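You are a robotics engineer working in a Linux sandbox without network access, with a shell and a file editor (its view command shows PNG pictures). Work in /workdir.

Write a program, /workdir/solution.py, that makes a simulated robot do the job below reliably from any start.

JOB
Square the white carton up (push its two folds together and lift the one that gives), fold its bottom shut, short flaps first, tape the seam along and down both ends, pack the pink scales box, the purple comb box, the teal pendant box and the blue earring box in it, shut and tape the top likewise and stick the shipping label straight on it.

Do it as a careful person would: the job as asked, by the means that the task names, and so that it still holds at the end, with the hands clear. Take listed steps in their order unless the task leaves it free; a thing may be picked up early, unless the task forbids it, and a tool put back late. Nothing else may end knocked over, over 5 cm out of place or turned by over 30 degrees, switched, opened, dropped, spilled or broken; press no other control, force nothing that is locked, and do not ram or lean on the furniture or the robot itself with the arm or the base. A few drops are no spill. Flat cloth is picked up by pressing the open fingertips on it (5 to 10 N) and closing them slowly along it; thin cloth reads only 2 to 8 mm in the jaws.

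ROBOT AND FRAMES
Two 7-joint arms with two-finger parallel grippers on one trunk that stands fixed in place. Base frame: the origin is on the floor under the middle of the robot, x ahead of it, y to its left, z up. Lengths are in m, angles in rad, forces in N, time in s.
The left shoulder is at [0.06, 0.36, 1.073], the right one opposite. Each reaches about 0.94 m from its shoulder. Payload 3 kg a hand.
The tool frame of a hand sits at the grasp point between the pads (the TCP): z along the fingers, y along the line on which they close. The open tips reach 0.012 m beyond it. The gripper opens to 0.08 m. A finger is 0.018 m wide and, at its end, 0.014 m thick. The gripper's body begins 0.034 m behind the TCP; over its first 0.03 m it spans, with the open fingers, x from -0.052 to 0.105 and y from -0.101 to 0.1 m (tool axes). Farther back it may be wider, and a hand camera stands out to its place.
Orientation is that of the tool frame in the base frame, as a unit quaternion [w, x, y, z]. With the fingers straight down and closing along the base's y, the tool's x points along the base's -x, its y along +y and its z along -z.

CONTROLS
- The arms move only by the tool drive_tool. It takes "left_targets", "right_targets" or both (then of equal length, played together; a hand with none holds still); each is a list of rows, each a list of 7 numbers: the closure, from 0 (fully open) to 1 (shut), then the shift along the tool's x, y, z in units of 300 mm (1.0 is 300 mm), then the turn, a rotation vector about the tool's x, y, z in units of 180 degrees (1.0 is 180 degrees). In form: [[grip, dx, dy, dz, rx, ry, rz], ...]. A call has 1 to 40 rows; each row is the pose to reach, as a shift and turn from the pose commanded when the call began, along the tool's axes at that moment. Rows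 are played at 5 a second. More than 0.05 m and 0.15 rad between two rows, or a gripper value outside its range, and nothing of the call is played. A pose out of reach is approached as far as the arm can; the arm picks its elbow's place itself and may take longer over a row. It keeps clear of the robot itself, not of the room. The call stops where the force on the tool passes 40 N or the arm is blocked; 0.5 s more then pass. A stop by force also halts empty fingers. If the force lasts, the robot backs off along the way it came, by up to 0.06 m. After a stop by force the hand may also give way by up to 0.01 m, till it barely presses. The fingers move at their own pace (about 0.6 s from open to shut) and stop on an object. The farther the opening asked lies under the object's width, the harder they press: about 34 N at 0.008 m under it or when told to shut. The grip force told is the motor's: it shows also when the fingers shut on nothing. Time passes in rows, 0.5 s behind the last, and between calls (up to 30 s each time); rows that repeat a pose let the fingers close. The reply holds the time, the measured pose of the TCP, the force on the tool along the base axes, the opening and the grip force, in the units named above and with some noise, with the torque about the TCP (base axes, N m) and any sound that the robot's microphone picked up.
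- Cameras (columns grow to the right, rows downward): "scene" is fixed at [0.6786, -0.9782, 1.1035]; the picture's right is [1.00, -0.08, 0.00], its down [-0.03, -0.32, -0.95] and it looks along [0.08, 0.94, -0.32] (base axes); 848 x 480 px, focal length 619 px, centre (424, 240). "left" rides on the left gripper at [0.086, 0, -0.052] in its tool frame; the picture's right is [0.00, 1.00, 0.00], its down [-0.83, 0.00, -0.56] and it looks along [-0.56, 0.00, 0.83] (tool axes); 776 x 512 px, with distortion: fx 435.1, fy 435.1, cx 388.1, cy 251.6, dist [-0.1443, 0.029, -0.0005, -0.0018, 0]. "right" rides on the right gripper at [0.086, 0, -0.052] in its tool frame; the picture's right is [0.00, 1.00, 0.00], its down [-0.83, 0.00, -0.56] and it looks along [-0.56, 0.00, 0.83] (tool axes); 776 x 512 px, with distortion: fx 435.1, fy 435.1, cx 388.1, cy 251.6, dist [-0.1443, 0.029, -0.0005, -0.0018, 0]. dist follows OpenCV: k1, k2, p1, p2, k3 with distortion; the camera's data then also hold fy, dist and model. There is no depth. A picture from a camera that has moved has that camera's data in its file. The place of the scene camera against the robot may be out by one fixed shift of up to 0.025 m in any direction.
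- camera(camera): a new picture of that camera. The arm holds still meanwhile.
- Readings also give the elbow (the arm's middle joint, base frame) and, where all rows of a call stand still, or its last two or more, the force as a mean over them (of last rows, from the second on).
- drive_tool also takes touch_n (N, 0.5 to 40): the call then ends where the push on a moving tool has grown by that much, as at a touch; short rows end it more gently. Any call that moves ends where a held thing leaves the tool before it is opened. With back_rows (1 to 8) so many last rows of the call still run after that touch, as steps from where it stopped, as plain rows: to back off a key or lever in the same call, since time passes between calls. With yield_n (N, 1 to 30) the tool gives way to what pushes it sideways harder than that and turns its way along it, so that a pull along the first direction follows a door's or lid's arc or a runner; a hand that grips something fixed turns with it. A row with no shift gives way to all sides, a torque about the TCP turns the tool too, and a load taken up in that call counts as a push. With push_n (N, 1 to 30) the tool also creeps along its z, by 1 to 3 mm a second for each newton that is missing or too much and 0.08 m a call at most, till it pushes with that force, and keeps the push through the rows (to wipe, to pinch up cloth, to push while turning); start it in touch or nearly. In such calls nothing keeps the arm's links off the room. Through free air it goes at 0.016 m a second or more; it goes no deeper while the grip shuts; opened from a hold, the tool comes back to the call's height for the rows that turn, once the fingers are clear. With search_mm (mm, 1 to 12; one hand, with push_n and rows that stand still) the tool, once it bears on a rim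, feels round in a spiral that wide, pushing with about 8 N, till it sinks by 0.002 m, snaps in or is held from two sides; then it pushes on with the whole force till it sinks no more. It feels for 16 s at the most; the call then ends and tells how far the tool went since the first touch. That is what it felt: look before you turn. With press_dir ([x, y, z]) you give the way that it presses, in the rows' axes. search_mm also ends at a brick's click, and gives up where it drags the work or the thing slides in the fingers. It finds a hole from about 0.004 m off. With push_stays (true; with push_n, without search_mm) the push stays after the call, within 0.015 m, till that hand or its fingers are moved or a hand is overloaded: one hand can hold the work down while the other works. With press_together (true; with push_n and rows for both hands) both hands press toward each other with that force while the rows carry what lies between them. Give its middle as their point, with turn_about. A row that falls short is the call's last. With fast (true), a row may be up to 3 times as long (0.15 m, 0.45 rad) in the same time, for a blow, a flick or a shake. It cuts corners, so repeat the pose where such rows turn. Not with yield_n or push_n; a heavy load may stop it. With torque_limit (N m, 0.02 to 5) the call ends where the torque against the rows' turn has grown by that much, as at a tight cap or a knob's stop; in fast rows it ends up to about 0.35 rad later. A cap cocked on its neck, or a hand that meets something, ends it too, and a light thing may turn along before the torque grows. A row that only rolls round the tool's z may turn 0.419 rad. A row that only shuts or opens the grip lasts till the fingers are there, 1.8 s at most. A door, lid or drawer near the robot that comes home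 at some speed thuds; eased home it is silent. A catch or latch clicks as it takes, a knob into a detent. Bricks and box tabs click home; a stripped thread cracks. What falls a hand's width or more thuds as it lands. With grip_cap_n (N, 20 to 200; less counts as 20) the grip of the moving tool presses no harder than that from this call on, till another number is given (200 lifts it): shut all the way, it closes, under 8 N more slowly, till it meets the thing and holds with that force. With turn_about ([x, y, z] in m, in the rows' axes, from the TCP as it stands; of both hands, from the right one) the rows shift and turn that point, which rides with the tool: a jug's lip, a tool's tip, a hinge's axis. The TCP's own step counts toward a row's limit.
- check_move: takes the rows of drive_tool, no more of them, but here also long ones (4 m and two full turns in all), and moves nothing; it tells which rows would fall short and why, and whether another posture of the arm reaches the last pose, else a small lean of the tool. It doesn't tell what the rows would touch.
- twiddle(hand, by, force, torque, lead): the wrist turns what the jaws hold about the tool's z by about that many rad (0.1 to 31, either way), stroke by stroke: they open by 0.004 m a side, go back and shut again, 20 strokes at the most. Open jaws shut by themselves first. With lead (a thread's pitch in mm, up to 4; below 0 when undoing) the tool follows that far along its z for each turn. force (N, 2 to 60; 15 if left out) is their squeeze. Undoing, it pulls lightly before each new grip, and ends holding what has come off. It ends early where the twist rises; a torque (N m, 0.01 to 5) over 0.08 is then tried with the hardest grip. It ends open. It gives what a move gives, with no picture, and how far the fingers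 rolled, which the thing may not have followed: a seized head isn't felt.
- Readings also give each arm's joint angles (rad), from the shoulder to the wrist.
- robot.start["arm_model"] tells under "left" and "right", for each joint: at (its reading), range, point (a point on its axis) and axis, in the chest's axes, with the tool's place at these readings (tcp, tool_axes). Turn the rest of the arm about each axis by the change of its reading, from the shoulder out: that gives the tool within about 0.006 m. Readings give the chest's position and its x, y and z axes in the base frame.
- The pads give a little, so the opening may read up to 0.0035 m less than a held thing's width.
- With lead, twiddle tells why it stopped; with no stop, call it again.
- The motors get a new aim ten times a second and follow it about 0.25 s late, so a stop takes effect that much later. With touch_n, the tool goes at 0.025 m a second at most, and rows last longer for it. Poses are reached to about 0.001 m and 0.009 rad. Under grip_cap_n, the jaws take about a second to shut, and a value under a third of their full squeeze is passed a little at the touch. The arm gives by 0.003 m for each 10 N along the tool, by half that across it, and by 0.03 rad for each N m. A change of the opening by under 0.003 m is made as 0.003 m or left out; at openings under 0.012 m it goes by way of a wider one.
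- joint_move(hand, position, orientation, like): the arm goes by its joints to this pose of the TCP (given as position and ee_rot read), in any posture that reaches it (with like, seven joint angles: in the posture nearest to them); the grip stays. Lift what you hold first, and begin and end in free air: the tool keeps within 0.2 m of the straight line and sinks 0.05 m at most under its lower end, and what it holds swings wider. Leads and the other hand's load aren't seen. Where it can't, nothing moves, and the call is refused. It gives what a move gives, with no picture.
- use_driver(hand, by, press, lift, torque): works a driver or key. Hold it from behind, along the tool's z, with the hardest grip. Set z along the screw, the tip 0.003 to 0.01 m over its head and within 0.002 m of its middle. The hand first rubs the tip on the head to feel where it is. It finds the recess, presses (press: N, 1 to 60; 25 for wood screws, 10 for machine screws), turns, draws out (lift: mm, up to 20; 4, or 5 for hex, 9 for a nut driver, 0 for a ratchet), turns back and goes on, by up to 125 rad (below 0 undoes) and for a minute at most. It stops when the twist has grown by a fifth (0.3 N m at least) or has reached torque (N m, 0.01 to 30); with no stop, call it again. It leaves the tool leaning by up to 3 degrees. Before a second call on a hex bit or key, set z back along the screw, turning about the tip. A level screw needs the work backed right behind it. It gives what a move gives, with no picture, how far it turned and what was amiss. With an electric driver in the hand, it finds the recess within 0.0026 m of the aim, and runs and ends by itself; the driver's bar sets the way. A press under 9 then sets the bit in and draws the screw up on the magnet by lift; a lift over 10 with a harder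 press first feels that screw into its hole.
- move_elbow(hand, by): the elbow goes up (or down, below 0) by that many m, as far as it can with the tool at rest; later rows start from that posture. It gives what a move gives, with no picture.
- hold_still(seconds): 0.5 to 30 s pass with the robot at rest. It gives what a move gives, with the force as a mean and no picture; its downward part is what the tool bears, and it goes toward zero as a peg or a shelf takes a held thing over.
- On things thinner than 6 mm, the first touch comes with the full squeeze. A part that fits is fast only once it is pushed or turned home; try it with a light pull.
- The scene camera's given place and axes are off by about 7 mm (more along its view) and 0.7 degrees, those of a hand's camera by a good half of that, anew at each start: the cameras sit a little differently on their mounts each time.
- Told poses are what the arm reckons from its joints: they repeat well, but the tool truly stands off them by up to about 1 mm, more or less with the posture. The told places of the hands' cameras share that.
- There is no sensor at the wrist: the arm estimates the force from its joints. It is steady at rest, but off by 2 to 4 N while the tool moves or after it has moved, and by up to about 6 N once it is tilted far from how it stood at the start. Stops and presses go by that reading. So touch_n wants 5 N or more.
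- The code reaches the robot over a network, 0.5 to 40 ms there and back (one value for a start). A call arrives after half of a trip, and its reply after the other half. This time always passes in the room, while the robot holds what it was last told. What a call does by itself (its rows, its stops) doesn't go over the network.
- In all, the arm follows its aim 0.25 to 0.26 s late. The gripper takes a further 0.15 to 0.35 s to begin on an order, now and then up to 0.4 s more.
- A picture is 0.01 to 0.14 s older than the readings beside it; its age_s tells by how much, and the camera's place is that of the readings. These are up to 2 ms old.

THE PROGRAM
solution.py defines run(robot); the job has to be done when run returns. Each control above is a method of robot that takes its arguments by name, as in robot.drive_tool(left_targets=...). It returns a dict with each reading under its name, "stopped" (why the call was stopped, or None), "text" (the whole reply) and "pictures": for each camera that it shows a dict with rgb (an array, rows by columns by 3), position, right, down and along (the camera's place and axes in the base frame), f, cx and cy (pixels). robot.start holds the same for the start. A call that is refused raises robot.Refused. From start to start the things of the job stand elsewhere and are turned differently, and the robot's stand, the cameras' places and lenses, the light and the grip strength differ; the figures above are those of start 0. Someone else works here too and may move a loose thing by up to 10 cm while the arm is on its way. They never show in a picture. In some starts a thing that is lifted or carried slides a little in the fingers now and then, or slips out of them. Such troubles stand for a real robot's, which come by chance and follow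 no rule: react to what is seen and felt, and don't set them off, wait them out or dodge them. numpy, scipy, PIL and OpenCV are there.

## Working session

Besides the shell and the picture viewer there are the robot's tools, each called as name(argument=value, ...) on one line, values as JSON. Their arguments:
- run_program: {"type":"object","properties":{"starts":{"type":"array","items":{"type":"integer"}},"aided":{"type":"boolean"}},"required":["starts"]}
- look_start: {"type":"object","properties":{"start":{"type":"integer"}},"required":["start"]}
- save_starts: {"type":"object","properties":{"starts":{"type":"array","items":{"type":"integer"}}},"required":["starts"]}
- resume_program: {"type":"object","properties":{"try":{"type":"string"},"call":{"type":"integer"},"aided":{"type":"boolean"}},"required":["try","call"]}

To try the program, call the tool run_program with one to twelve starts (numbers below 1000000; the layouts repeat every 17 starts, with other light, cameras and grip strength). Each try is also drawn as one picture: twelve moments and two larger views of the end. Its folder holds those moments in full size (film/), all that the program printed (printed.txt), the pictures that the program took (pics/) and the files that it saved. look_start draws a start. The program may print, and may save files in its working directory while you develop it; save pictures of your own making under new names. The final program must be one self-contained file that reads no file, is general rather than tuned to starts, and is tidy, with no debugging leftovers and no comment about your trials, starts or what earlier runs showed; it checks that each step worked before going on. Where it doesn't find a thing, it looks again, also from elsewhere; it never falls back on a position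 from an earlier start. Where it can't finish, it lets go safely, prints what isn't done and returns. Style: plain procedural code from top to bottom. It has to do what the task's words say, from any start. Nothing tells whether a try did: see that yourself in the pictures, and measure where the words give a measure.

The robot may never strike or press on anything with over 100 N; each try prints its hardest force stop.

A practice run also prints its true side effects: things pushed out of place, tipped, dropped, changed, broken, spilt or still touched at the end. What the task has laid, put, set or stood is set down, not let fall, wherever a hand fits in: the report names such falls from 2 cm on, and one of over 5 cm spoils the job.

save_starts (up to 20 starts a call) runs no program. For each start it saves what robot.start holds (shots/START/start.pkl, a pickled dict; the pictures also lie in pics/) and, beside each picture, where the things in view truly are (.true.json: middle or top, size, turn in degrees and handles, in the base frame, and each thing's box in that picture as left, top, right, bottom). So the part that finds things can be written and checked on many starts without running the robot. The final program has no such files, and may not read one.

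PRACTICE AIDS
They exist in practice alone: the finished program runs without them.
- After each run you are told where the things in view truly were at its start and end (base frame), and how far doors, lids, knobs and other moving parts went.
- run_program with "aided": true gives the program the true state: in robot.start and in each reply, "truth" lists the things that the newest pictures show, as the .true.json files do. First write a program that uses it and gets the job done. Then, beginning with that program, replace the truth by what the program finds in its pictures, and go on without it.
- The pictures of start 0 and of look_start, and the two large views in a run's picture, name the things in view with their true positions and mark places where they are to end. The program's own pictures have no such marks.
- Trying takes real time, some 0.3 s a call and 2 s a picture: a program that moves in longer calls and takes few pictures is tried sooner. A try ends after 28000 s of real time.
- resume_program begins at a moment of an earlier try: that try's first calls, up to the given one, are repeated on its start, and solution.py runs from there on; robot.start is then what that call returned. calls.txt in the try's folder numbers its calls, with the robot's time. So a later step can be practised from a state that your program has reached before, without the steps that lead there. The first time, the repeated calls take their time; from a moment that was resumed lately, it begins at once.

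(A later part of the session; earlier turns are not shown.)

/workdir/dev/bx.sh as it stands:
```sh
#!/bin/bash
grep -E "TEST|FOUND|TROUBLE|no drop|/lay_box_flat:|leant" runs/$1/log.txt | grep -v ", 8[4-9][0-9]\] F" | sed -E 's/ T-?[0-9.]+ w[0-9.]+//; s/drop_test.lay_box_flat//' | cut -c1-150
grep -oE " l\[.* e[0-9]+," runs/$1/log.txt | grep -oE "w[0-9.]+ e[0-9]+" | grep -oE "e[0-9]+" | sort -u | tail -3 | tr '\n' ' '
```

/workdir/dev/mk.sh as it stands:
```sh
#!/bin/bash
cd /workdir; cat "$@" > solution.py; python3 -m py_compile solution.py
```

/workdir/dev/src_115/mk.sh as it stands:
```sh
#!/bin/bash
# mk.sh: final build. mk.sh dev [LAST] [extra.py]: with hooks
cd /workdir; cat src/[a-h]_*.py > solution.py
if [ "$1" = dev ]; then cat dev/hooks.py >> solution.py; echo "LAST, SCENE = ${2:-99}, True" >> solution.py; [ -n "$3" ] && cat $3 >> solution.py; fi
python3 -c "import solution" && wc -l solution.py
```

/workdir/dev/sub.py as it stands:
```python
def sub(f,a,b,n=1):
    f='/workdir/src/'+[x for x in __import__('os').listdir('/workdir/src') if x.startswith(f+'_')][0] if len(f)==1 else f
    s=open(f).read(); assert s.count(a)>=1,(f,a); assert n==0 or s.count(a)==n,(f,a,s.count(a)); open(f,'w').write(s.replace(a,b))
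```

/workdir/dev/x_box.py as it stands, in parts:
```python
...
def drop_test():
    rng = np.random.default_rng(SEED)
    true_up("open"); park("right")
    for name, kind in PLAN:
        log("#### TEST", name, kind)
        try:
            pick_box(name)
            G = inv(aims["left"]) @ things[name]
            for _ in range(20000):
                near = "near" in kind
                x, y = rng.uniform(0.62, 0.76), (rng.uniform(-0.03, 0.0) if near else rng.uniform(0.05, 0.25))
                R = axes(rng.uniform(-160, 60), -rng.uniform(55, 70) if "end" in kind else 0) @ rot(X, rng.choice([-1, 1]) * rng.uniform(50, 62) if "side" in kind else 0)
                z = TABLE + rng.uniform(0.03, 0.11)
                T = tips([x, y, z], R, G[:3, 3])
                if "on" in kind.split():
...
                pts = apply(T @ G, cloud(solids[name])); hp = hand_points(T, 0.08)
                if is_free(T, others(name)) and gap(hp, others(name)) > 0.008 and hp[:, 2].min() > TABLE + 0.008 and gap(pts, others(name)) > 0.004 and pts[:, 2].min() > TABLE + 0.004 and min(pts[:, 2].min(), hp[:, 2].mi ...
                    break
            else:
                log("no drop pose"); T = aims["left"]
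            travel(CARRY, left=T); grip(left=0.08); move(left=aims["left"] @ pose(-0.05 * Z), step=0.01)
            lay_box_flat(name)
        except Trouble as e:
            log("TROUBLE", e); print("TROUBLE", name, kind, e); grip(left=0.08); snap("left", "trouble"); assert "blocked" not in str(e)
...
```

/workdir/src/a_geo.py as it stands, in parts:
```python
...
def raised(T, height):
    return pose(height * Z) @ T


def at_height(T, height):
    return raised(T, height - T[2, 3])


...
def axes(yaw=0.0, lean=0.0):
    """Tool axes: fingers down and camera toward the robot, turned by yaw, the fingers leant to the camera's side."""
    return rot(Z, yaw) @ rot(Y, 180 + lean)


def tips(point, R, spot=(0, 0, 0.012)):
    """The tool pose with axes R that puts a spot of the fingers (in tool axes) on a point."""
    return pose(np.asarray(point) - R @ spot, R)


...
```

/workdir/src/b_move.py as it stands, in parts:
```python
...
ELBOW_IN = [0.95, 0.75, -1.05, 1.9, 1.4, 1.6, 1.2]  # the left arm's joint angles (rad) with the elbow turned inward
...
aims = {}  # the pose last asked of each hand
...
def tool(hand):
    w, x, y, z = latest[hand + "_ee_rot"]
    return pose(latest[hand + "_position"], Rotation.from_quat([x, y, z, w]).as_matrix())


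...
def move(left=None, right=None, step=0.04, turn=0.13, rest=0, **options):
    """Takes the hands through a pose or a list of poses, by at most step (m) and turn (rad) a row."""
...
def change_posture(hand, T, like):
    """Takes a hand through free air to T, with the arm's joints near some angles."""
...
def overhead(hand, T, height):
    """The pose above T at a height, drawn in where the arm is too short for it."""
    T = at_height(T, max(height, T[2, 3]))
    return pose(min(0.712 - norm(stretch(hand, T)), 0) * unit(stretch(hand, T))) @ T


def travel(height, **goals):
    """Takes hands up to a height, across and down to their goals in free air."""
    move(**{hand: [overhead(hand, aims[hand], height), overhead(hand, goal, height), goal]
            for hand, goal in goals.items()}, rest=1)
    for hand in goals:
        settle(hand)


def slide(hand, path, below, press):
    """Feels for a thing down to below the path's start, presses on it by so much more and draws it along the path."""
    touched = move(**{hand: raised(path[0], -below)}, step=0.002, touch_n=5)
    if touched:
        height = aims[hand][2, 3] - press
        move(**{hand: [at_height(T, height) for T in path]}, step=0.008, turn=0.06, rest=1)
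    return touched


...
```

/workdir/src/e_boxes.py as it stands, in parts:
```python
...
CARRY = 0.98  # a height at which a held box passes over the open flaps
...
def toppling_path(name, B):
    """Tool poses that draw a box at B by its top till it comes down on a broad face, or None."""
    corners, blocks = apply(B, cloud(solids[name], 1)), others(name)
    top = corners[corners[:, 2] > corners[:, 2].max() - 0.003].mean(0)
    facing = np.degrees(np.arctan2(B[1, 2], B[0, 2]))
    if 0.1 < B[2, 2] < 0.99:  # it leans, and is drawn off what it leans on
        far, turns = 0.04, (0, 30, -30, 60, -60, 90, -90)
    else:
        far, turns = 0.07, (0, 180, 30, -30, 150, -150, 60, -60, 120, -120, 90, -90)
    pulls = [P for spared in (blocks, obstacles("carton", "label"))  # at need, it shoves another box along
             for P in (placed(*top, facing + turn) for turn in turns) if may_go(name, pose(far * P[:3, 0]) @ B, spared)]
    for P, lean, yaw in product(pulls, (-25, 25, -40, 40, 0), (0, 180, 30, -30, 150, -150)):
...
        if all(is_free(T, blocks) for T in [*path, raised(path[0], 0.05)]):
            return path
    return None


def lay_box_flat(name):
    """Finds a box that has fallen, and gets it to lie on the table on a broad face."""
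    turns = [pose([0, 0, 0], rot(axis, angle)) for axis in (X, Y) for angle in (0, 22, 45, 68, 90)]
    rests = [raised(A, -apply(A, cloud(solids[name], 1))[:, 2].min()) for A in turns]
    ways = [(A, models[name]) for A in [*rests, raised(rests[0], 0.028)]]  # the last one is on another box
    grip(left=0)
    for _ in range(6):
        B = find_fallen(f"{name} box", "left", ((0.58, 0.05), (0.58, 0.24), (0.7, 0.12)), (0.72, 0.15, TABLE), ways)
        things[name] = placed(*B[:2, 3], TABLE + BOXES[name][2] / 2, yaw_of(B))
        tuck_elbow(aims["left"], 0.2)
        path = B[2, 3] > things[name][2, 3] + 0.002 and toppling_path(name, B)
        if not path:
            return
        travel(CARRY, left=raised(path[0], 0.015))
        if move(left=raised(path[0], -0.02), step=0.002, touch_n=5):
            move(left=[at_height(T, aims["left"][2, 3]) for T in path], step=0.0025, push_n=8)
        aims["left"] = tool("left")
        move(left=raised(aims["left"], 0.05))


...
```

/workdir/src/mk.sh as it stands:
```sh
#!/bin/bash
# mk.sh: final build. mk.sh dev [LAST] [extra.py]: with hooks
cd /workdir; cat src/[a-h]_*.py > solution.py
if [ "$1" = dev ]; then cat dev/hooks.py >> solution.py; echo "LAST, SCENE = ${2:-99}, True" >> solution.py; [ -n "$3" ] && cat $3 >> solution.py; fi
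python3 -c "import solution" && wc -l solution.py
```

View /workdir/dev/m.jpg

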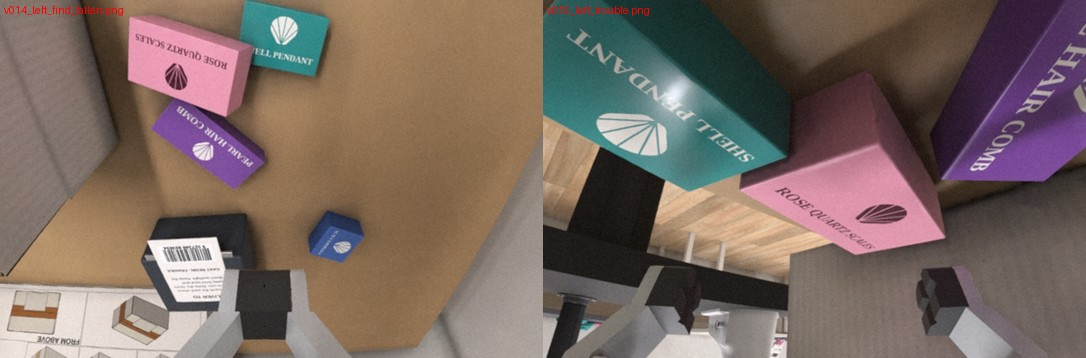

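```bash
cd /workdir && PYTHONPATH=dev python3 - <<'E'
from sub import sub
sub('e','''        if move(left=raised(path[0], -0.02), step=0.002, touch_n=5):
            move(left=[at_height(T, aims["left"][2, 3]) for T in path], step=0.0025, push_n=8)
        aims["left"] = tool("left")
''','''        slide("left", path, 0.02, 0.0015)
''')
sub('e','''        path = [P @ tips(x * X, axes(yaw, lean), (-0.009 * np.sign(lean), 0, 0.012)) for x in (0.005, far / 2, far)]
''','''        path = [P @ tips([x, 0, z], axes(yaw, lean), (-0.009 * np.sign(lean), 0, 0.012))
                for x, z in ((0.005, 0), (0.025, -0.004), (far, -0.004))]
''')
sub('b','''        height = aims[hand][2, 3] - press
        move(**{hand: [at_height(T, height) for T in path]}, step=0.008, turn=0.06, rest=1)
''','''        rise = aims[hand][2, 3] - press - path[0][2, 3]
        move(**{hand: [raised(T, rise) for T in path]}, step=0.008, turn=0.06, rest=1)
''')
sub('/workdir/dev/x_box.py','travel(CARRY, left=T); grip','move(left=overhead("left", aims["left"], 1.05)); change_posture("left", overhead("left", T, 1.05), ELBOW_IN); travel(CARRY, left=T); grip')
import re
s=open('dev/x_box.py').read()
s=re.sub(r'PLAN = .*', 'PLAN = [("pink", "side"), ("teal", "end"), ("teal", "side"), ("purple", "side"), ("blue", "end"), ("purple", "end"), ("pink", "end"), ("blue", "side"), ("teal", "side near"), ("pink", "side near"), ("blue", "end near"), ("purple", "side near")]', s)
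open('dev/x_box.py','w').write(s)
E
sed -i 's#/lay_box_flat:|#lay_box_flat/slide|#' dev/bx.sh; awk 'length>120' src/*.py; src/mk.sh dev 6 dev/x_box.py
```

```text
1660 solution.py
```

resume_program(try="102_start69", call=207, aided=true)

```text
start 69: the program crashed; ended at 1084 s after 311 calls; force stops 0; side effects: parcel front top is still touched; parcel scales was dropped, not set down; pink scales box was let fall 14 cm into its place; teal pendant box was let fall 5 cm into its place; blue earring box was let fall 4 cm into its place; picture: runs/124_start69/film.png
truly, at the start (base frame, m): white carton middle [0.72, -0.195, 0.742], turned -86.0 degrees; pink scales box middle [0.758, 0.228, 0.756], turned -58.0 degrees; white carton inside top [0.676, -0.198, 0.828], turned -86.0 degrees; purple comb box middle [0.76, 0.058, 0.752], turned -134.0 degrees; teal pendant box middle [0.657, 0.129, 0.754], turned 80.0 degrees; blue earring box middle [0.901, 0.206, 0.755], turned -23.0 degrees; shipping label middle [0.899, 0.033, 0.815], turned -85.0 degrees; white carton back bottom flap middle [0.638, -0.371, 0.752], turned to 0.0 degrees (shut 90.0, open 0.0); white carton front bottom flap middle [0.627, -0.201, 0.742], turned to 0.0 degrees (shut 90.0, open 0.0); white carton right bottom flap middle [0.645, -0.406, 0.745], turned to -0.0 degrees (shut 90.0, open 0.0); white carton left bottom flap middle [0.628, -0.166, 0.749], turned to 0.0 degrees (shut 90.0, open 0.0); white carton back wall middle [0.732, -0.364, 0.752], turned to 178.0 degrees (shut 90.0, open 0.0); white carton right wall middle [0.734, -0.4, 0.745], turned to 2.0 degrees (shut 90.0, open 0.0); white carton left wall middle [0.718, -0.16, 0.749], turned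 to 2.0 degrees (shut 90.0, open 0.0); white carton back top flap middle [0.826, -0.358, 0.752], turned to 0.0 degrees (shut 90.0, open 0.0); white carton right top flap middle [0.824, -0.393, 0.745], turned to -0.0 degrees (shut 90.0, open 0.0)
truly, at the end (base frame, m): white carton middle [0.647, -0.052, 0.792], turned 1.0 degrees; pink scales box middle [0.802, 0.072, 0.756], turned -174.0 degrees; purple comb box middle [0.656, 0.231, 0.752], turned -103.0 degrees; teal pendant box middle [0.651, 0.137, 0.754], turned 76.0 degrees; blue earring box middle [0.643, 0.132, 0.795], turned -170.0 degrees; shipping label middle [0.899, 0.033, 0.815], turned -85.0 degrees; white carton front top flap middle [0.647, -0.053, 0.886], turned to 1.4 degrees (shut 90.0, open 0.0); white carton right top flap middle [0.767, -0.137, 0.882], turned to 0.0 degrees (shut 90.0, open 0.0); label feeder middle [0.925, 0.036, 0.777], turned -85.0 degrees; white carton right wall middle [0.767, -0.138, 0.792], turned to 91.9 degrees (shut 90.0, open 0.0); white carton back top flap middle [0.643, -0.225, 0.886], turned to 0.5 degrees (shut 90.0, open 0.0); white carton left top flap middle [0.523, -0.14, 0.882], turned to 0.1 degrees (shut 90.0, open 0.0); white carton back bottom flap middle [0.642, -0.182, 0.742], turned to 90.2 degrees (shut 90.0, open 0.0); white carton left bottom flap middle [0.566, -0.141, 0.746], turned to 90.6 degrees (shut 90.0, open 0.0); white carton back wall middle [0.643, -0.226, 0.792], turned to 88.1 degrees (shut 90.0, open 0.0); white carton left wall middle [0.523, -0.14, 0.792], turned to 91.9 degrees (shut 90.0, open 0.0)
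truly, parts that move: white carton back bottom flap turns from 90 (shut) to 0 (open) degrees: 0 at the start, 0 to 90.2 on the way, 90.2 at the end; white carton front bottom flap turns from 90 (shut) to 0 (open) degrees: 0 at the start, 0 to 90.2 on the way, 90.2 at the end; white carton right bottom flap turns from 90 (shut) to 0 (open) degrees: -0 at the start, -0 to -0 on the way, -0 at the end; white carton left bottom flap turns from 90 (shut) to 0 (open) degrees: 0 at the start, 0 to 90.6 on the way, 90.6 at the end; white carton back wall turns from 90 (shut) to 0 (open) degrees: 178 at the start, 88.1 to 178 on the way, 88.1 at the end; white carton right wall turns from 90 (shut) to 0 (open) degrees: 2 at the start, 2 to 91.9 on the way, 91.9 at the end; white carton left wall turns from 90 (shut) to 0 (open) degrees: 2 at the start, 2 to 91.9 on the way, 91.9 at the end; white carton back top flap turns from 90 (shut) to 0 (open) degrees: 0 at the start, 0 to 0.5 on the way, 0.5 at the end
TROUBLE pink side the arm stopped: a pose is out of reach
TROUBLE blue end the arm stopped: a pose is out of reach
TROUBLE purple end the purple box could not be grasped
TROUBLE pink end the arm stopped: stopped in row 6 (left hand): the arm was blocked (forearm on something outside); the commanded pose is now the measured one
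Traceback (most recent call last):
  File "solution.py", line 1654, in drop_test
    move(left=overhead("left", aims["left"], 1.05)); change_posture("left", overhead("left", T, 1.05), ELBOW_IN); travel(CARRY, left=T); grip(left=0.08); move(left=aims["left"] @ pose(-0.05 * Z), step=0.01)
                                                                                                                  ~~~~~~^^^^^^^^^^^^^^^
  File "solution.py", line 221, in travel
    move(**{hand: [overhead(hand, aims[hand], height), overhead(hand, goal, height), goal]
    ~~~~^^^^^^^^^^^^^^^^^^^^^^^^^^^^^^^^^^^^^^^^^^^^^^^^^^^^^^^^^^^^^^^^^^^^^^^^^^^^^^^^^^
  File "solution.py", line 163, in move
    return drive({hand: path + path[-1:] * rest for hand, path in paths.items()}, **options)
  File "solution.py", line 149, in drive
    raise Trouble(f"the arm stopped: {stop or 'a pose is out of reach'}")
<run_path>.Trouble: the arm stopped: stopped in row 6 (left hand): the arm was blocked (forearm on something outside); the commanded pose is now the measured one

During handling of the above exception, another exception occurred:

Traceback (most recent call last):
  File "solution.py", line 1614, in run
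    step()
    ~~~~^^
  File "solution.py", line 1657, in drop_test
    log("TROUBLE", e); print("TROUBLE", name, kind, e); grip(left=0.08); snap("left", "trouble"); assert "blocked" not in str(e)
                                                                                                         ^^^^^^^^^^^^^^^^^^^^^^^
AssertionError
```

```bash
cd /workdir && dev/bx.sh 124_start69 | sed 's/lay_box_flat.slide//' | cut -c1-100; grep -oE " l\[[^r]* e[0-9]+," runs/124_start69/log.txt | grep -oE "e[0-9]+,$" | tr -d 'e,' | sort -n | tail -1
```

```text
#### TEST pink side
TROUBLE the arm stopped: a pose is out of reach
PRINT TROUBLE pink side the arm stopped: a pose is out of reach
#### TEST teal end
FOUND teal box [0.65  0.115 0.775] tilt 45 xz -0.71 ([0.653, 0.114, 0.773], -174.0, 29)
271 t578 :229 l[664, 119, 810] F[1, 2, 1] e13,123 TOUCH
272 t580 :232 l[642, 146, 804] F[-1, 0, -3] e14,125
FOUND teal box [0.648 0.116 0.766] tilt 22 xz -0.37 ([0.648, 0.117, 0.771], -176.0, 26)
281 t604 :229 l[673, 120, 811] F[1, 1, 0] e15,124 TOUCH
282 t606 :232 l[654, 150, 806] F[0, 2, -1] e15,125
FOUND teal box [0.639 0.121 0.766] tilt 22 xz -0.37 ([0.64, 0.121, 0.769], -175.0, 23)
291 t632 :229 l[667, 126, 787] F[2, 0, -2] e18,124
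FOUND teal box [0.637 0.12  0.754] tilt 0 xz 0.00 ([0.639, 0.12, 0.754], -179.0, 0)
#### TEST teal side
FOUND teal box [0.654 0.099 0.768] tilt 45 xz 0.00 ([0.653, 0.1, 0.773], 85.0, 35)
321 t700 :229 l[660, 100, 809] F[1, 2, -3] e17,126 TOUCH
322 t702 :232 l[642, 130, 804] F[2, 1, -3] e19,127
FOUND teal box [0.64  0.101 0.754] tilt 0 xz 0.00 ([0.642, 0.101, 0.754], 76.0, 0)
#### TEST purple side
FOUND purple box [0.637 0.16  0.772] tilt 22 xz -0.37 ([0.639, 0.159, 0.772], -103.0, 23)
369 t798 :229 l[627, 116, 807] F[0, 0, 0] e14,123 TOUCH
370 t800 :232 l[635, 148, 805] F[-2, -5, 10] e15,123
FOUND purple box [0.647 0.204 0.772] tilt 22 xz -0.37 ([0.65, 0.205, 0.77], -104.0, 20)
380 t830 :229 l[636, 161, 808] F[1, 1, 0] e16,124 TOUCH
381 t832 :232 l[645, 196, 802] F[-1, 0, -1] e17,123
FOUND purple box [0.654 0.231 0.752] tilt 0 xz 0.00 ([0.656, 0.231, 0.752], -103.0, 0)
#### TEST blue end
TROUBLE the arm stopped: a pose is out of reach
PRINT TROUBLE blue end the arm stopped: a pose is out of reach
#### TEST purple end
TROUBLE the purple box could not be grasped
PRINT TROUBLE purple end the purple box could not be grasped
#### TEST pink end
516 t1083 drop_test/travel:221 l[768, 69, 922] F[0, 0, -3] e7,113 the left forearm leant on somethin
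TROUBLE the arm stopped: stopped in row 6 (left hand): the arm was blocked (forearm on something out
PRINT TROUBLE pink end the arm stopped: stopped in row 6 (left hand): the arm was blocked (forearm o
517 t1084 drop_test/grip:173 l[768, 69, 922] F[0, 0, -1] e7,113 the left forearm leant on something,
e7 e8 e9 
31
```

```bash
cd /workdir && wc -l src/*.py && awk 'length>120 {print FILENAME": "FNR}' src/*.py; cat src/e_boxes.py
```

```text
   92 src/a_geo.py
  148 src/b_move.py
  162 src/c_vis.py
  174 src/d_things.py
  239 src/e_boxes.py
  247 src/f_carton.py
  424 src/g_tape.py
   40 src/h_run.py
 1526 total


# ---------------------------------------------------------------- the boxes

WORK = placed(0.645, -0.138, 0)  # where the erect carton stands: both hands reach all round it
CARRY = 0.98  # a height at which a held box passes over the open flaps

# The hand fits into the carton only across its middle, 0.028 m to one side, so the boxes are stacked there. For each:
# that side, where its middle goes across the carton, how high its bottom is, and how far above that it is held.
STACK = {"pink": (1, 0, 0.004, 0.023), "purple": (1, 0, 0.036, 0.016),
         "teal": (-1, -0.036, 0.06, 0.016), "blue": (1, 0.036, 0.06, 0.016)}


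def other_boxes(name):
    return [other for other in BOXES if other in things and other != name]


def box_gap(name, blocks):
    return gap(apply(things[name], cloud(solids[name])), blocks)


def box_grasp(name, B, blocks, room=0.006):
    """The grasp with the most room for the left hand on a box at B, or None. The wrist keeps off the open flaps."""
    side, across, _, hold = STACK[name]
    best = None
    for yaw in yaw_of(B) + np.arange(-360, 361, 180):
        T = tips([*B[:2, 3], TABLE + hold], axes(yaw), (0.028 - side * across, 0, 0))
        in_reach = -170 < yaw < 70 and reachable("left", T) and reachable("left", at_height(T, CARRY))
        if in_reach and T[1, 3] > WORK[1, 3] + 0.23:
            free = min(gap(hand_points(T, BOXES[name][1] + 0.016), blocks), 0.02 - abs(yaw - 60 * side) * 1e-5)
            if free > room:
                best, room = T, free
    return best


def is_free(T, blocks):
    """Whether the left hand, nearly shut, can be at T."""
    points = hand_points(T, 0.02)
    return (-170 < np.degrees(to_numbers(T)[5]) < 70 and reachable("left", T)
            and min(gap(points, blocks), points[:, 2].min() - TABLE) > 0.008)


def may_go(name, goal, blocks):
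    """Whether a box at a goal would be clear of the blocks, and not drawn out to the table's edges."""
    x, y = things[name][:2, 3]
    return (goal[0, 3] >= min(x, 0.62) and goal[1, 3] <= max(y, 0.32)
            and gap(apply(goal, cloud(solids[name])), blocks) >= 0.012)


def drag_path(name, keep_out, to_grasp):
    """Tool poses that slide a box under two fingertips out of keep_out and, if asked, to where it can be grasped."""
    B, blocks, outline = things[name], others(name), cloud(solids[name])
    x, y, z = B[:3, 3]
    length, _, height = BOXES[name]
    spots = [(tilt, tips(apply(B, [end * (length / 2 - 0.022), across, height / 2]), axes(yaw, lean) @ rot(X, tilt),
                         (-0.009 * np.sign(lean), 0.024 * np.sign(tilt), 0.012)))
             for across in (0, -0.012, 0.012)
             for lean, tilt in ((0, 0), (-15, 0), (20, 0), (-30, 0), (0, -15), (0, 15), (-25, -15), (-25, 15), (40, 0))
             for end in (0, -1, 1) for yaw in (0, -30, 30, -60, 60, -90, -120, -150)]
    spots = [(tilt, T) for tilt, T in spots if is_free(T, blocks) and is_free(raised(T, 0.05), blocks)]
    shifts = np.arange(-0.2, 0.201, 0.02)
    changes = sorted(((dx, dy, turn) for dx in shifts for dy in shifts for turn in range(-60, 61, 30)),
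                     key=lambda change: np.hypot(*change[:2]) + abs(change[2]) / 1500)
    room = min(0.005, box_gap(name, blocks) - 0.001)
    for dx, dy, turn in changes:
        goal = placed(x + dx, y + dy, z, yaw_of(B) + turn)
        if not may_go(name, goal, blocks + keep_out):
            continue
        slides = [between(B, goal, share) for share in np.linspace(0, 1, 9)]
        if all(gap(apply(T, outline), blocks) > room for T in slides) and (
                not to_grasp or box_grasp(name, goal, blocks + keep_out, 0.012) is not None):
            for tilt, spot in spots:  # a tilted hand bears with one finger, which cannot turn the box
                path = [T @ inv(B) @ spot for T in slides]
                if not (tilt and turn) and all(is_free(T, blocks) for T in path[::-1]):
                    return path
    return None


def next_drag(name, keep_out, to_grasp):
    """The box to slide, and its path: the given box if it can go, else the nearest one that can make way for it."""
    for wanted in sorted({True, to_grasp}, reverse=True):
        path = drag_path(name, keep_out, wanted)
        if path:
            return name, path
    middle = things[name][:3, 3]
    for size in (1, 0.7):
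        around = [(pose(middle), size * np.array([-0.11, -0.2, -1]), size * np.array([0.11, 0.16, 0.005]))]
        for other in sorted(other_boxes(name), key=lambda other: norm(things[other][:2, 3] - middle[:2])):
            path = box_gap(other, around) < 0 and drag_path(other, keep_out + around, False)
            if path:
                return other, path
    raise Trouble(f"there is no room to take the {name} box")


def hover(name, hand, T, height):
    """Goes to T and looks again. True if the thing is still about where it was."""
    before = things[name]
    travel(height, **{hand: T})
    if see(name, [look(hand)]) and norm((things[name] - before)[:3, 3]) < 0.02:
        return close(before, things[name], 0.008, 8)
    move(**{hand: at_height(T, height)})
    locate(name, hand, height)
    return False


def drag_box(name, path):
    before = things[name]
    grip(left=0.02)
    if not hover(name, "left", raised(path[0], 0.04), CARRY):
        return
    path = [pose(things[name][:3, 3] - before[:3, 3]) @ T for T in path]
    move(left=raised(path[0], 0.01), step=0.01, touch_n=6)
    try:
        if slide("left", path, 0.006, 0.0025):
            things[name] = path[-1] @ inv(path[0]) @ things[name]
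    except Trouble as trouble:
        print(f"The {name} box did not slide all the way, because {trouble}.")
    move(left=raised(aims["left"], 0.05))
    locate(name, "left")


def clear_boxes(keep_out):
    """Slides the boxes out of the given blocks."""
    for _ in range(12):
        name = min(BOXES, key=lambda name: box_gap(name, keep_out))
        if box_gap(name, keep_out) > 0:
            return
        drag_box(*next_drag(name, keep_out, False))
    raise Trouble("the boxes are in the carton's way")


def toppling_path(name, B):
    """Tool poses that draw a box at B by its top till it comes down on a broad face, or None."""
    corners, blocks = apply(B, cloud(solids[name], 1)), others(name)
    top = corners[corners[:, 2] > corners[:, 2].max() - 0.003].mean(0)
    facing = np.degrees(np.arctan2(B[1, 2], B[0, 2]))
    if 0.1 < B[2, 2] < 0.99:  # it leans, and is drawn off what it leans on
        far, turns = 0.04, (0, 30, -30, 60, -60, 90, -90)
    else:
        far, turns = 0.07, (0, 180, 30, -30, 150, -150, 60, -60, 120, -120, 90, -90)
    pulls = [P for spared in (blocks, obstacles("carton", "label"))  # at need, it shoves another box along
             for P in (placed(*top, facing + turn) for turn in turns) if may_go(name, pose(far * P[:3, 0]) @ B, spared)]
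    for P, lean, yaw in product(pulls, (-25, 25, -40, 40, 0), (0, 180, 30, -30, 150, -150)):
        path = [P @ tips([x, 0, z], axes(yaw, lean), (-0.009 * np.sign(lean), 0, 0.012))
                for x, z in ((0.005, 0), (0.025, -0.004), (far, -0.004))]
        if all(is_free(T, blocks) for T in [*path, raised(path[0], 0.05)]):
            return path
    return None


def lay_box_flat(name):
    """Finds a box that has fallen, and gets it to lie on the table on a broad face."""
    turns = [pose([0, 0, 0], rot(axis, angle)) for axis in (X, Y) for angle in (0, 22, 45, 68, 90)]
    rests = [raised(A, -apply(A, cloud(solids[name], 1))[:, 2].min()) for A in turns]
    ways = [(A, models[name]) for A in [*rests, raised(rests[0], 0.028)]]  # the last one is on another box
    grip(left=0)
    for _ in range(6):
        B = find_fallen(f"{name} box", "left", ((0.58, 0.05), (0.58, 0.24), (0.7, 0.12)), (0.72, 0.15, TABLE), ways)
        things[name] = placed(*B[:2, 3], TABLE + BOXES[name][2] / 2, yaw_of(B))
        tuck_elbow(aims["left"], 0.2)
        path = B[2, 3] > things[name][2, 3] + 0.002 and toppling_path(name, B)
        if not path:
            return
        travel(CARRY, left=raised(path[0], 0.015))
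        slide("left", path, 0.02, 0.0015)
        move(left=raised(aims["left"], 0.05))


def pick_box(name):
    view = locate(name, "left")
    for other in other_boxes(name):
        see(other, [view])
    low, high = solids["carton"][0]
    beside = [(things["carton"], low - 0.035, high + 0.035)]  # here only a leaning hand gets at a box
    for _ in range(10):
        grasp = box_grasp(name, things[name], others(name))
        if grasp is None:
            drag_box(*(next_drag(name, beside, False) if box_gap(name, beside) < 0 else next_drag(name, [], True)))
            continue
        before = things[name]
        grip(left=BOXES[name][1] + 0.016)
        if not hover(name, "left", raised(grasp, 0.045), CARRY):
            continue
        grasp = things[name] @ inv(before) @ grasp
        move(left=raised(grasp, 0.035))
        if not move(left=grasp, step=0.004, rest=1, touch_n=6):
            grip(left=0, grip_cap_n=20)
            if abs(width("left") - BOXES[name][1]) < 0.007:
                return
            grip(left=0.07)
        locate(name, "left")
    raise Trouble(f"the {name} box could not be grasped")


def stow_box(name):
    """Sets the held box on the stack in the carton. Down on the carton's floor, a tilt keeps the wrist clear."""
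    side, _, bottom, hold = STACK[name]
    tilt = 7 if bottom < 0.01 else 0
    K, R = at_height(things["carton"], TABLE), rot(Y, tilt) @ axes(side * 90)
    place = K @ pose([-0.001 * tilt, side * 0.028, bottom + hold + 0.0004 * tilt], R)
    travel(CARRY, left=at_height(K @ pose(0.028 * Y, R), CARRY))
    for off in (0, -0.006, 0.006, -0.012, 0.012):  # the carton rocks on its seam, so its rim may stand to one side
        entry = pose(side * off * Y) @ place
        move(left=at_height(entry, CARRY - 0.02), rest=1)
        touched = move(left=[at_height(entry, TABLE + 0.12), raised(place, 0.012)], step=0.005, touch_n=9)
        if not touched or aims["left"][2, 3] < TABLE + 0.11:
            break
    else:
        raise Trouble("the hand does not fit into the carton")
    if aims["left"][2, 3] < place[2, 3] + 0.014:
        move(left=at_height(place, TABLE + 0.028), step=0.002, touch_n=5)
    grip(left=BOXES[name][1] + 0.012)
    move(left=at_height(place, CARRY - 0.02), step=0.02)


def in_carton(name):
    """Looks into the open carton from above for a box's colour."""
    K = things["carton"]
    travel(CARRY - 0.02, left=at_height(K, CARRY) @ pose([0, 0, 0], axes(90 * STACK[name][0])))
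    spots = apply(K, cloud([([-0.11, -0.075, 0], [0.11, 0.075, 0])], 0.005))
    return np.nansum(sample(look("left"), name, spots) > 0.5) > 30


def pack_boxes():
    true_up("open")
    park("right")
    for name in BOXES:
        for _ in range(6):
            try:
                pick_box(name)
                stow_box(name)
            except Slipped:
                grip(left=BOXES[name][1] + 0.012)
            if in_carton(name):
                break
            lay_box_flat(name)
        else:
            raise Trouble(f"the {name} box could not be packed")
        del things[name]
```

```bash
cd /workdir && cat dev/x_box.py; cat dev/bx.sh; cat src/mk.sh; cat dev/fin.sh
```

```text
FROM = "102_start69"
_fd0 = find_fallen
def find_fallen(title, *a):
    B = _fd0(title, *a); t = D["T"].get(NAMES.get(title.split()[0]))
    log("FOUND", title, B[:3, 3].round(3), "tilt %.0f" % np.degrees(np.arccos(B[2, 2])), "xz %.2f" % B[2, 0], t and (t["centre"], t["yaw"], t["tilt"])); return B
def drop_test():
    rng = np.random.default_rng(SEED)
    true_up("open"); park("right")
    for name, kind in PLAN:
        log("#### TEST", name, kind)
        try:
            pick_box(name)
            G = inv(aims["left"]) @ things[name]
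            for _ in range(20000):
                near = "near" in kind
                x, y = rng.uniform(0.62, 0.76), (rng.uniform(-0.03, 0.0) if near else rng.uniform(0.05, 0.25))
                R = axes(rng.uniform(-160, 60), -rng.uniform(55, 70) if "end" in kind else 0) @ rot(X, rng.choice([-1, 1]) * rng.uniform(50, 62) if "side" in kind else 0)
                z = TABLE + rng.uniform(0.03, 0.11)
                T = tips([x, y, z], R, G[:3, 3])
                if "on" in kind.split():
                    o = things[rng.choice(other_boxes(name))]; T = tips(o[:3, 3] + [rng.uniform(-.03, .03), rng.uniform(-.03, .03), 0.045], R, G[:3, 3])
                pts = apply(T @ G, cloud(solids[name])); hp = hand_points(T, 0.08)
                if is_free(T, others(name)) and gap(hp, others(name)) > 0.008 and hp[:, 2].min() > TABLE + 0.008 and gap(pts, others(name)) > 0.004 and pts[:, 2].min() > TABLE + 0.004 and min(pts[:, 2].min(), hp[:, 2].min()) < TABLE + (0.06 if "on" in kind.split() else 0.015 + _ * 2e-6) and reachable("left", at_height(T, CARRY)) and gap(hand_points(at_height(T, CARRY), 0.08), others(name)) > 0.005 and hp[:, 1].max() < 0.4 and T[1, 2] < 0.3 and T[0, 2] > (0.72 if "end" in kind else 0.05) and (y < 0.16 or T[1, 2] > -0.2):
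                    break
            else:
                log("no drop pose"); T = aims["left"]
            move(left=overhead("left", aims["left"], 1.05)); change_posture("left", overhead("left", T, 1.05), ELBOW_IN); travel(CARRY, left=T); grip(left=0.08); move(left=aims["left"] @ pose(-0.05 * Z), step=0.01)
            lay_box_flat(name)
        except Trouble as e:
            log("TROUBLE", e); print("TROUBLE", name, kind, e); grip(left=0.08); snap("left", "trouble"); assert "blocked" not in str(e)
STEPS[5] = ("drop test", drop_test)
SEED = 2
PLAN = [("pink", "side"), ("teal", "end"), ("teal", "side"), ("purple", "side"), ("blue", "end"), ("purple", "end"), ("pink", "end"), ("blue", "side"), ("teal", "side near"), ("pink", "side near"), ("blue", "end near"), ("purple", "side near")]
#!/bin/bash
grep -E "TEST|FOUND|TROUBLE|no drop|lay_box_flat/slide|leant" runs/$1/log.txt | grep -v ", 8[4-9][0-9]\] F" | sed -E 's/ T-?[0-9.]+ w[0-9.]+//; s/drop_test.lay_box_flat//' | cut -c1-150
grep -oE " l\[.* e[0-9]+," runs/$1/log.txt | grep -oE "w[0-9.]+ e[0-9]+" | grep -oE "e[0-9]+" | sort -u | tail -3 | tr '\n' ' '
#!/bin/bash
# mk.sh: final build. mk.sh dev [LAST] [extra.py]: with hooks
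cd /workdir; cat src/[a-h]_*.py > solution.py
if [ "$1" = dev ]; then cat dev/hooks.py >> solution.py; echo "LAST, SCENE = ${2:-99}, True" >> solution.py; [ -n "$3" ] && cat $3 >> solution.py; fi
python3 -c "import solution" && wc -l solution.py
#!/bin/bash
# fin.sh RUN: for each start: top-seam near/far views and the label view
fs=()
for d in /workdir/runs/$1_*; do l=($(ls $d/pics/*.png)); n=${#l[@]}; fs+=(${l[n-8]} ${l[n-7]} ${l[n-1]}); done
python3 /workdir/dev/mont.py ${2:-3} ${3:-0.55} "${fs[@]}"
```

```bash
cd /workdir && src/mk.sh && mkdir -p dev/src_125 && cp src/*.py dev/src_125/ && cp solution.py dev/fallback_125.py && grep -nE "truth|open\(|log\(|snap\(" solution.py | head
```

```text
1526 solution.py
246:# Each hue begins at one colour and is full at another; colours are log(red / green), log(blue / green).
276:    r, g, b = np.log(cv2.GaussianBlur(picture["rgb"].astype(np.float32), (0, 0), 0.8) + 4).transpose(2, 0, 1)
```

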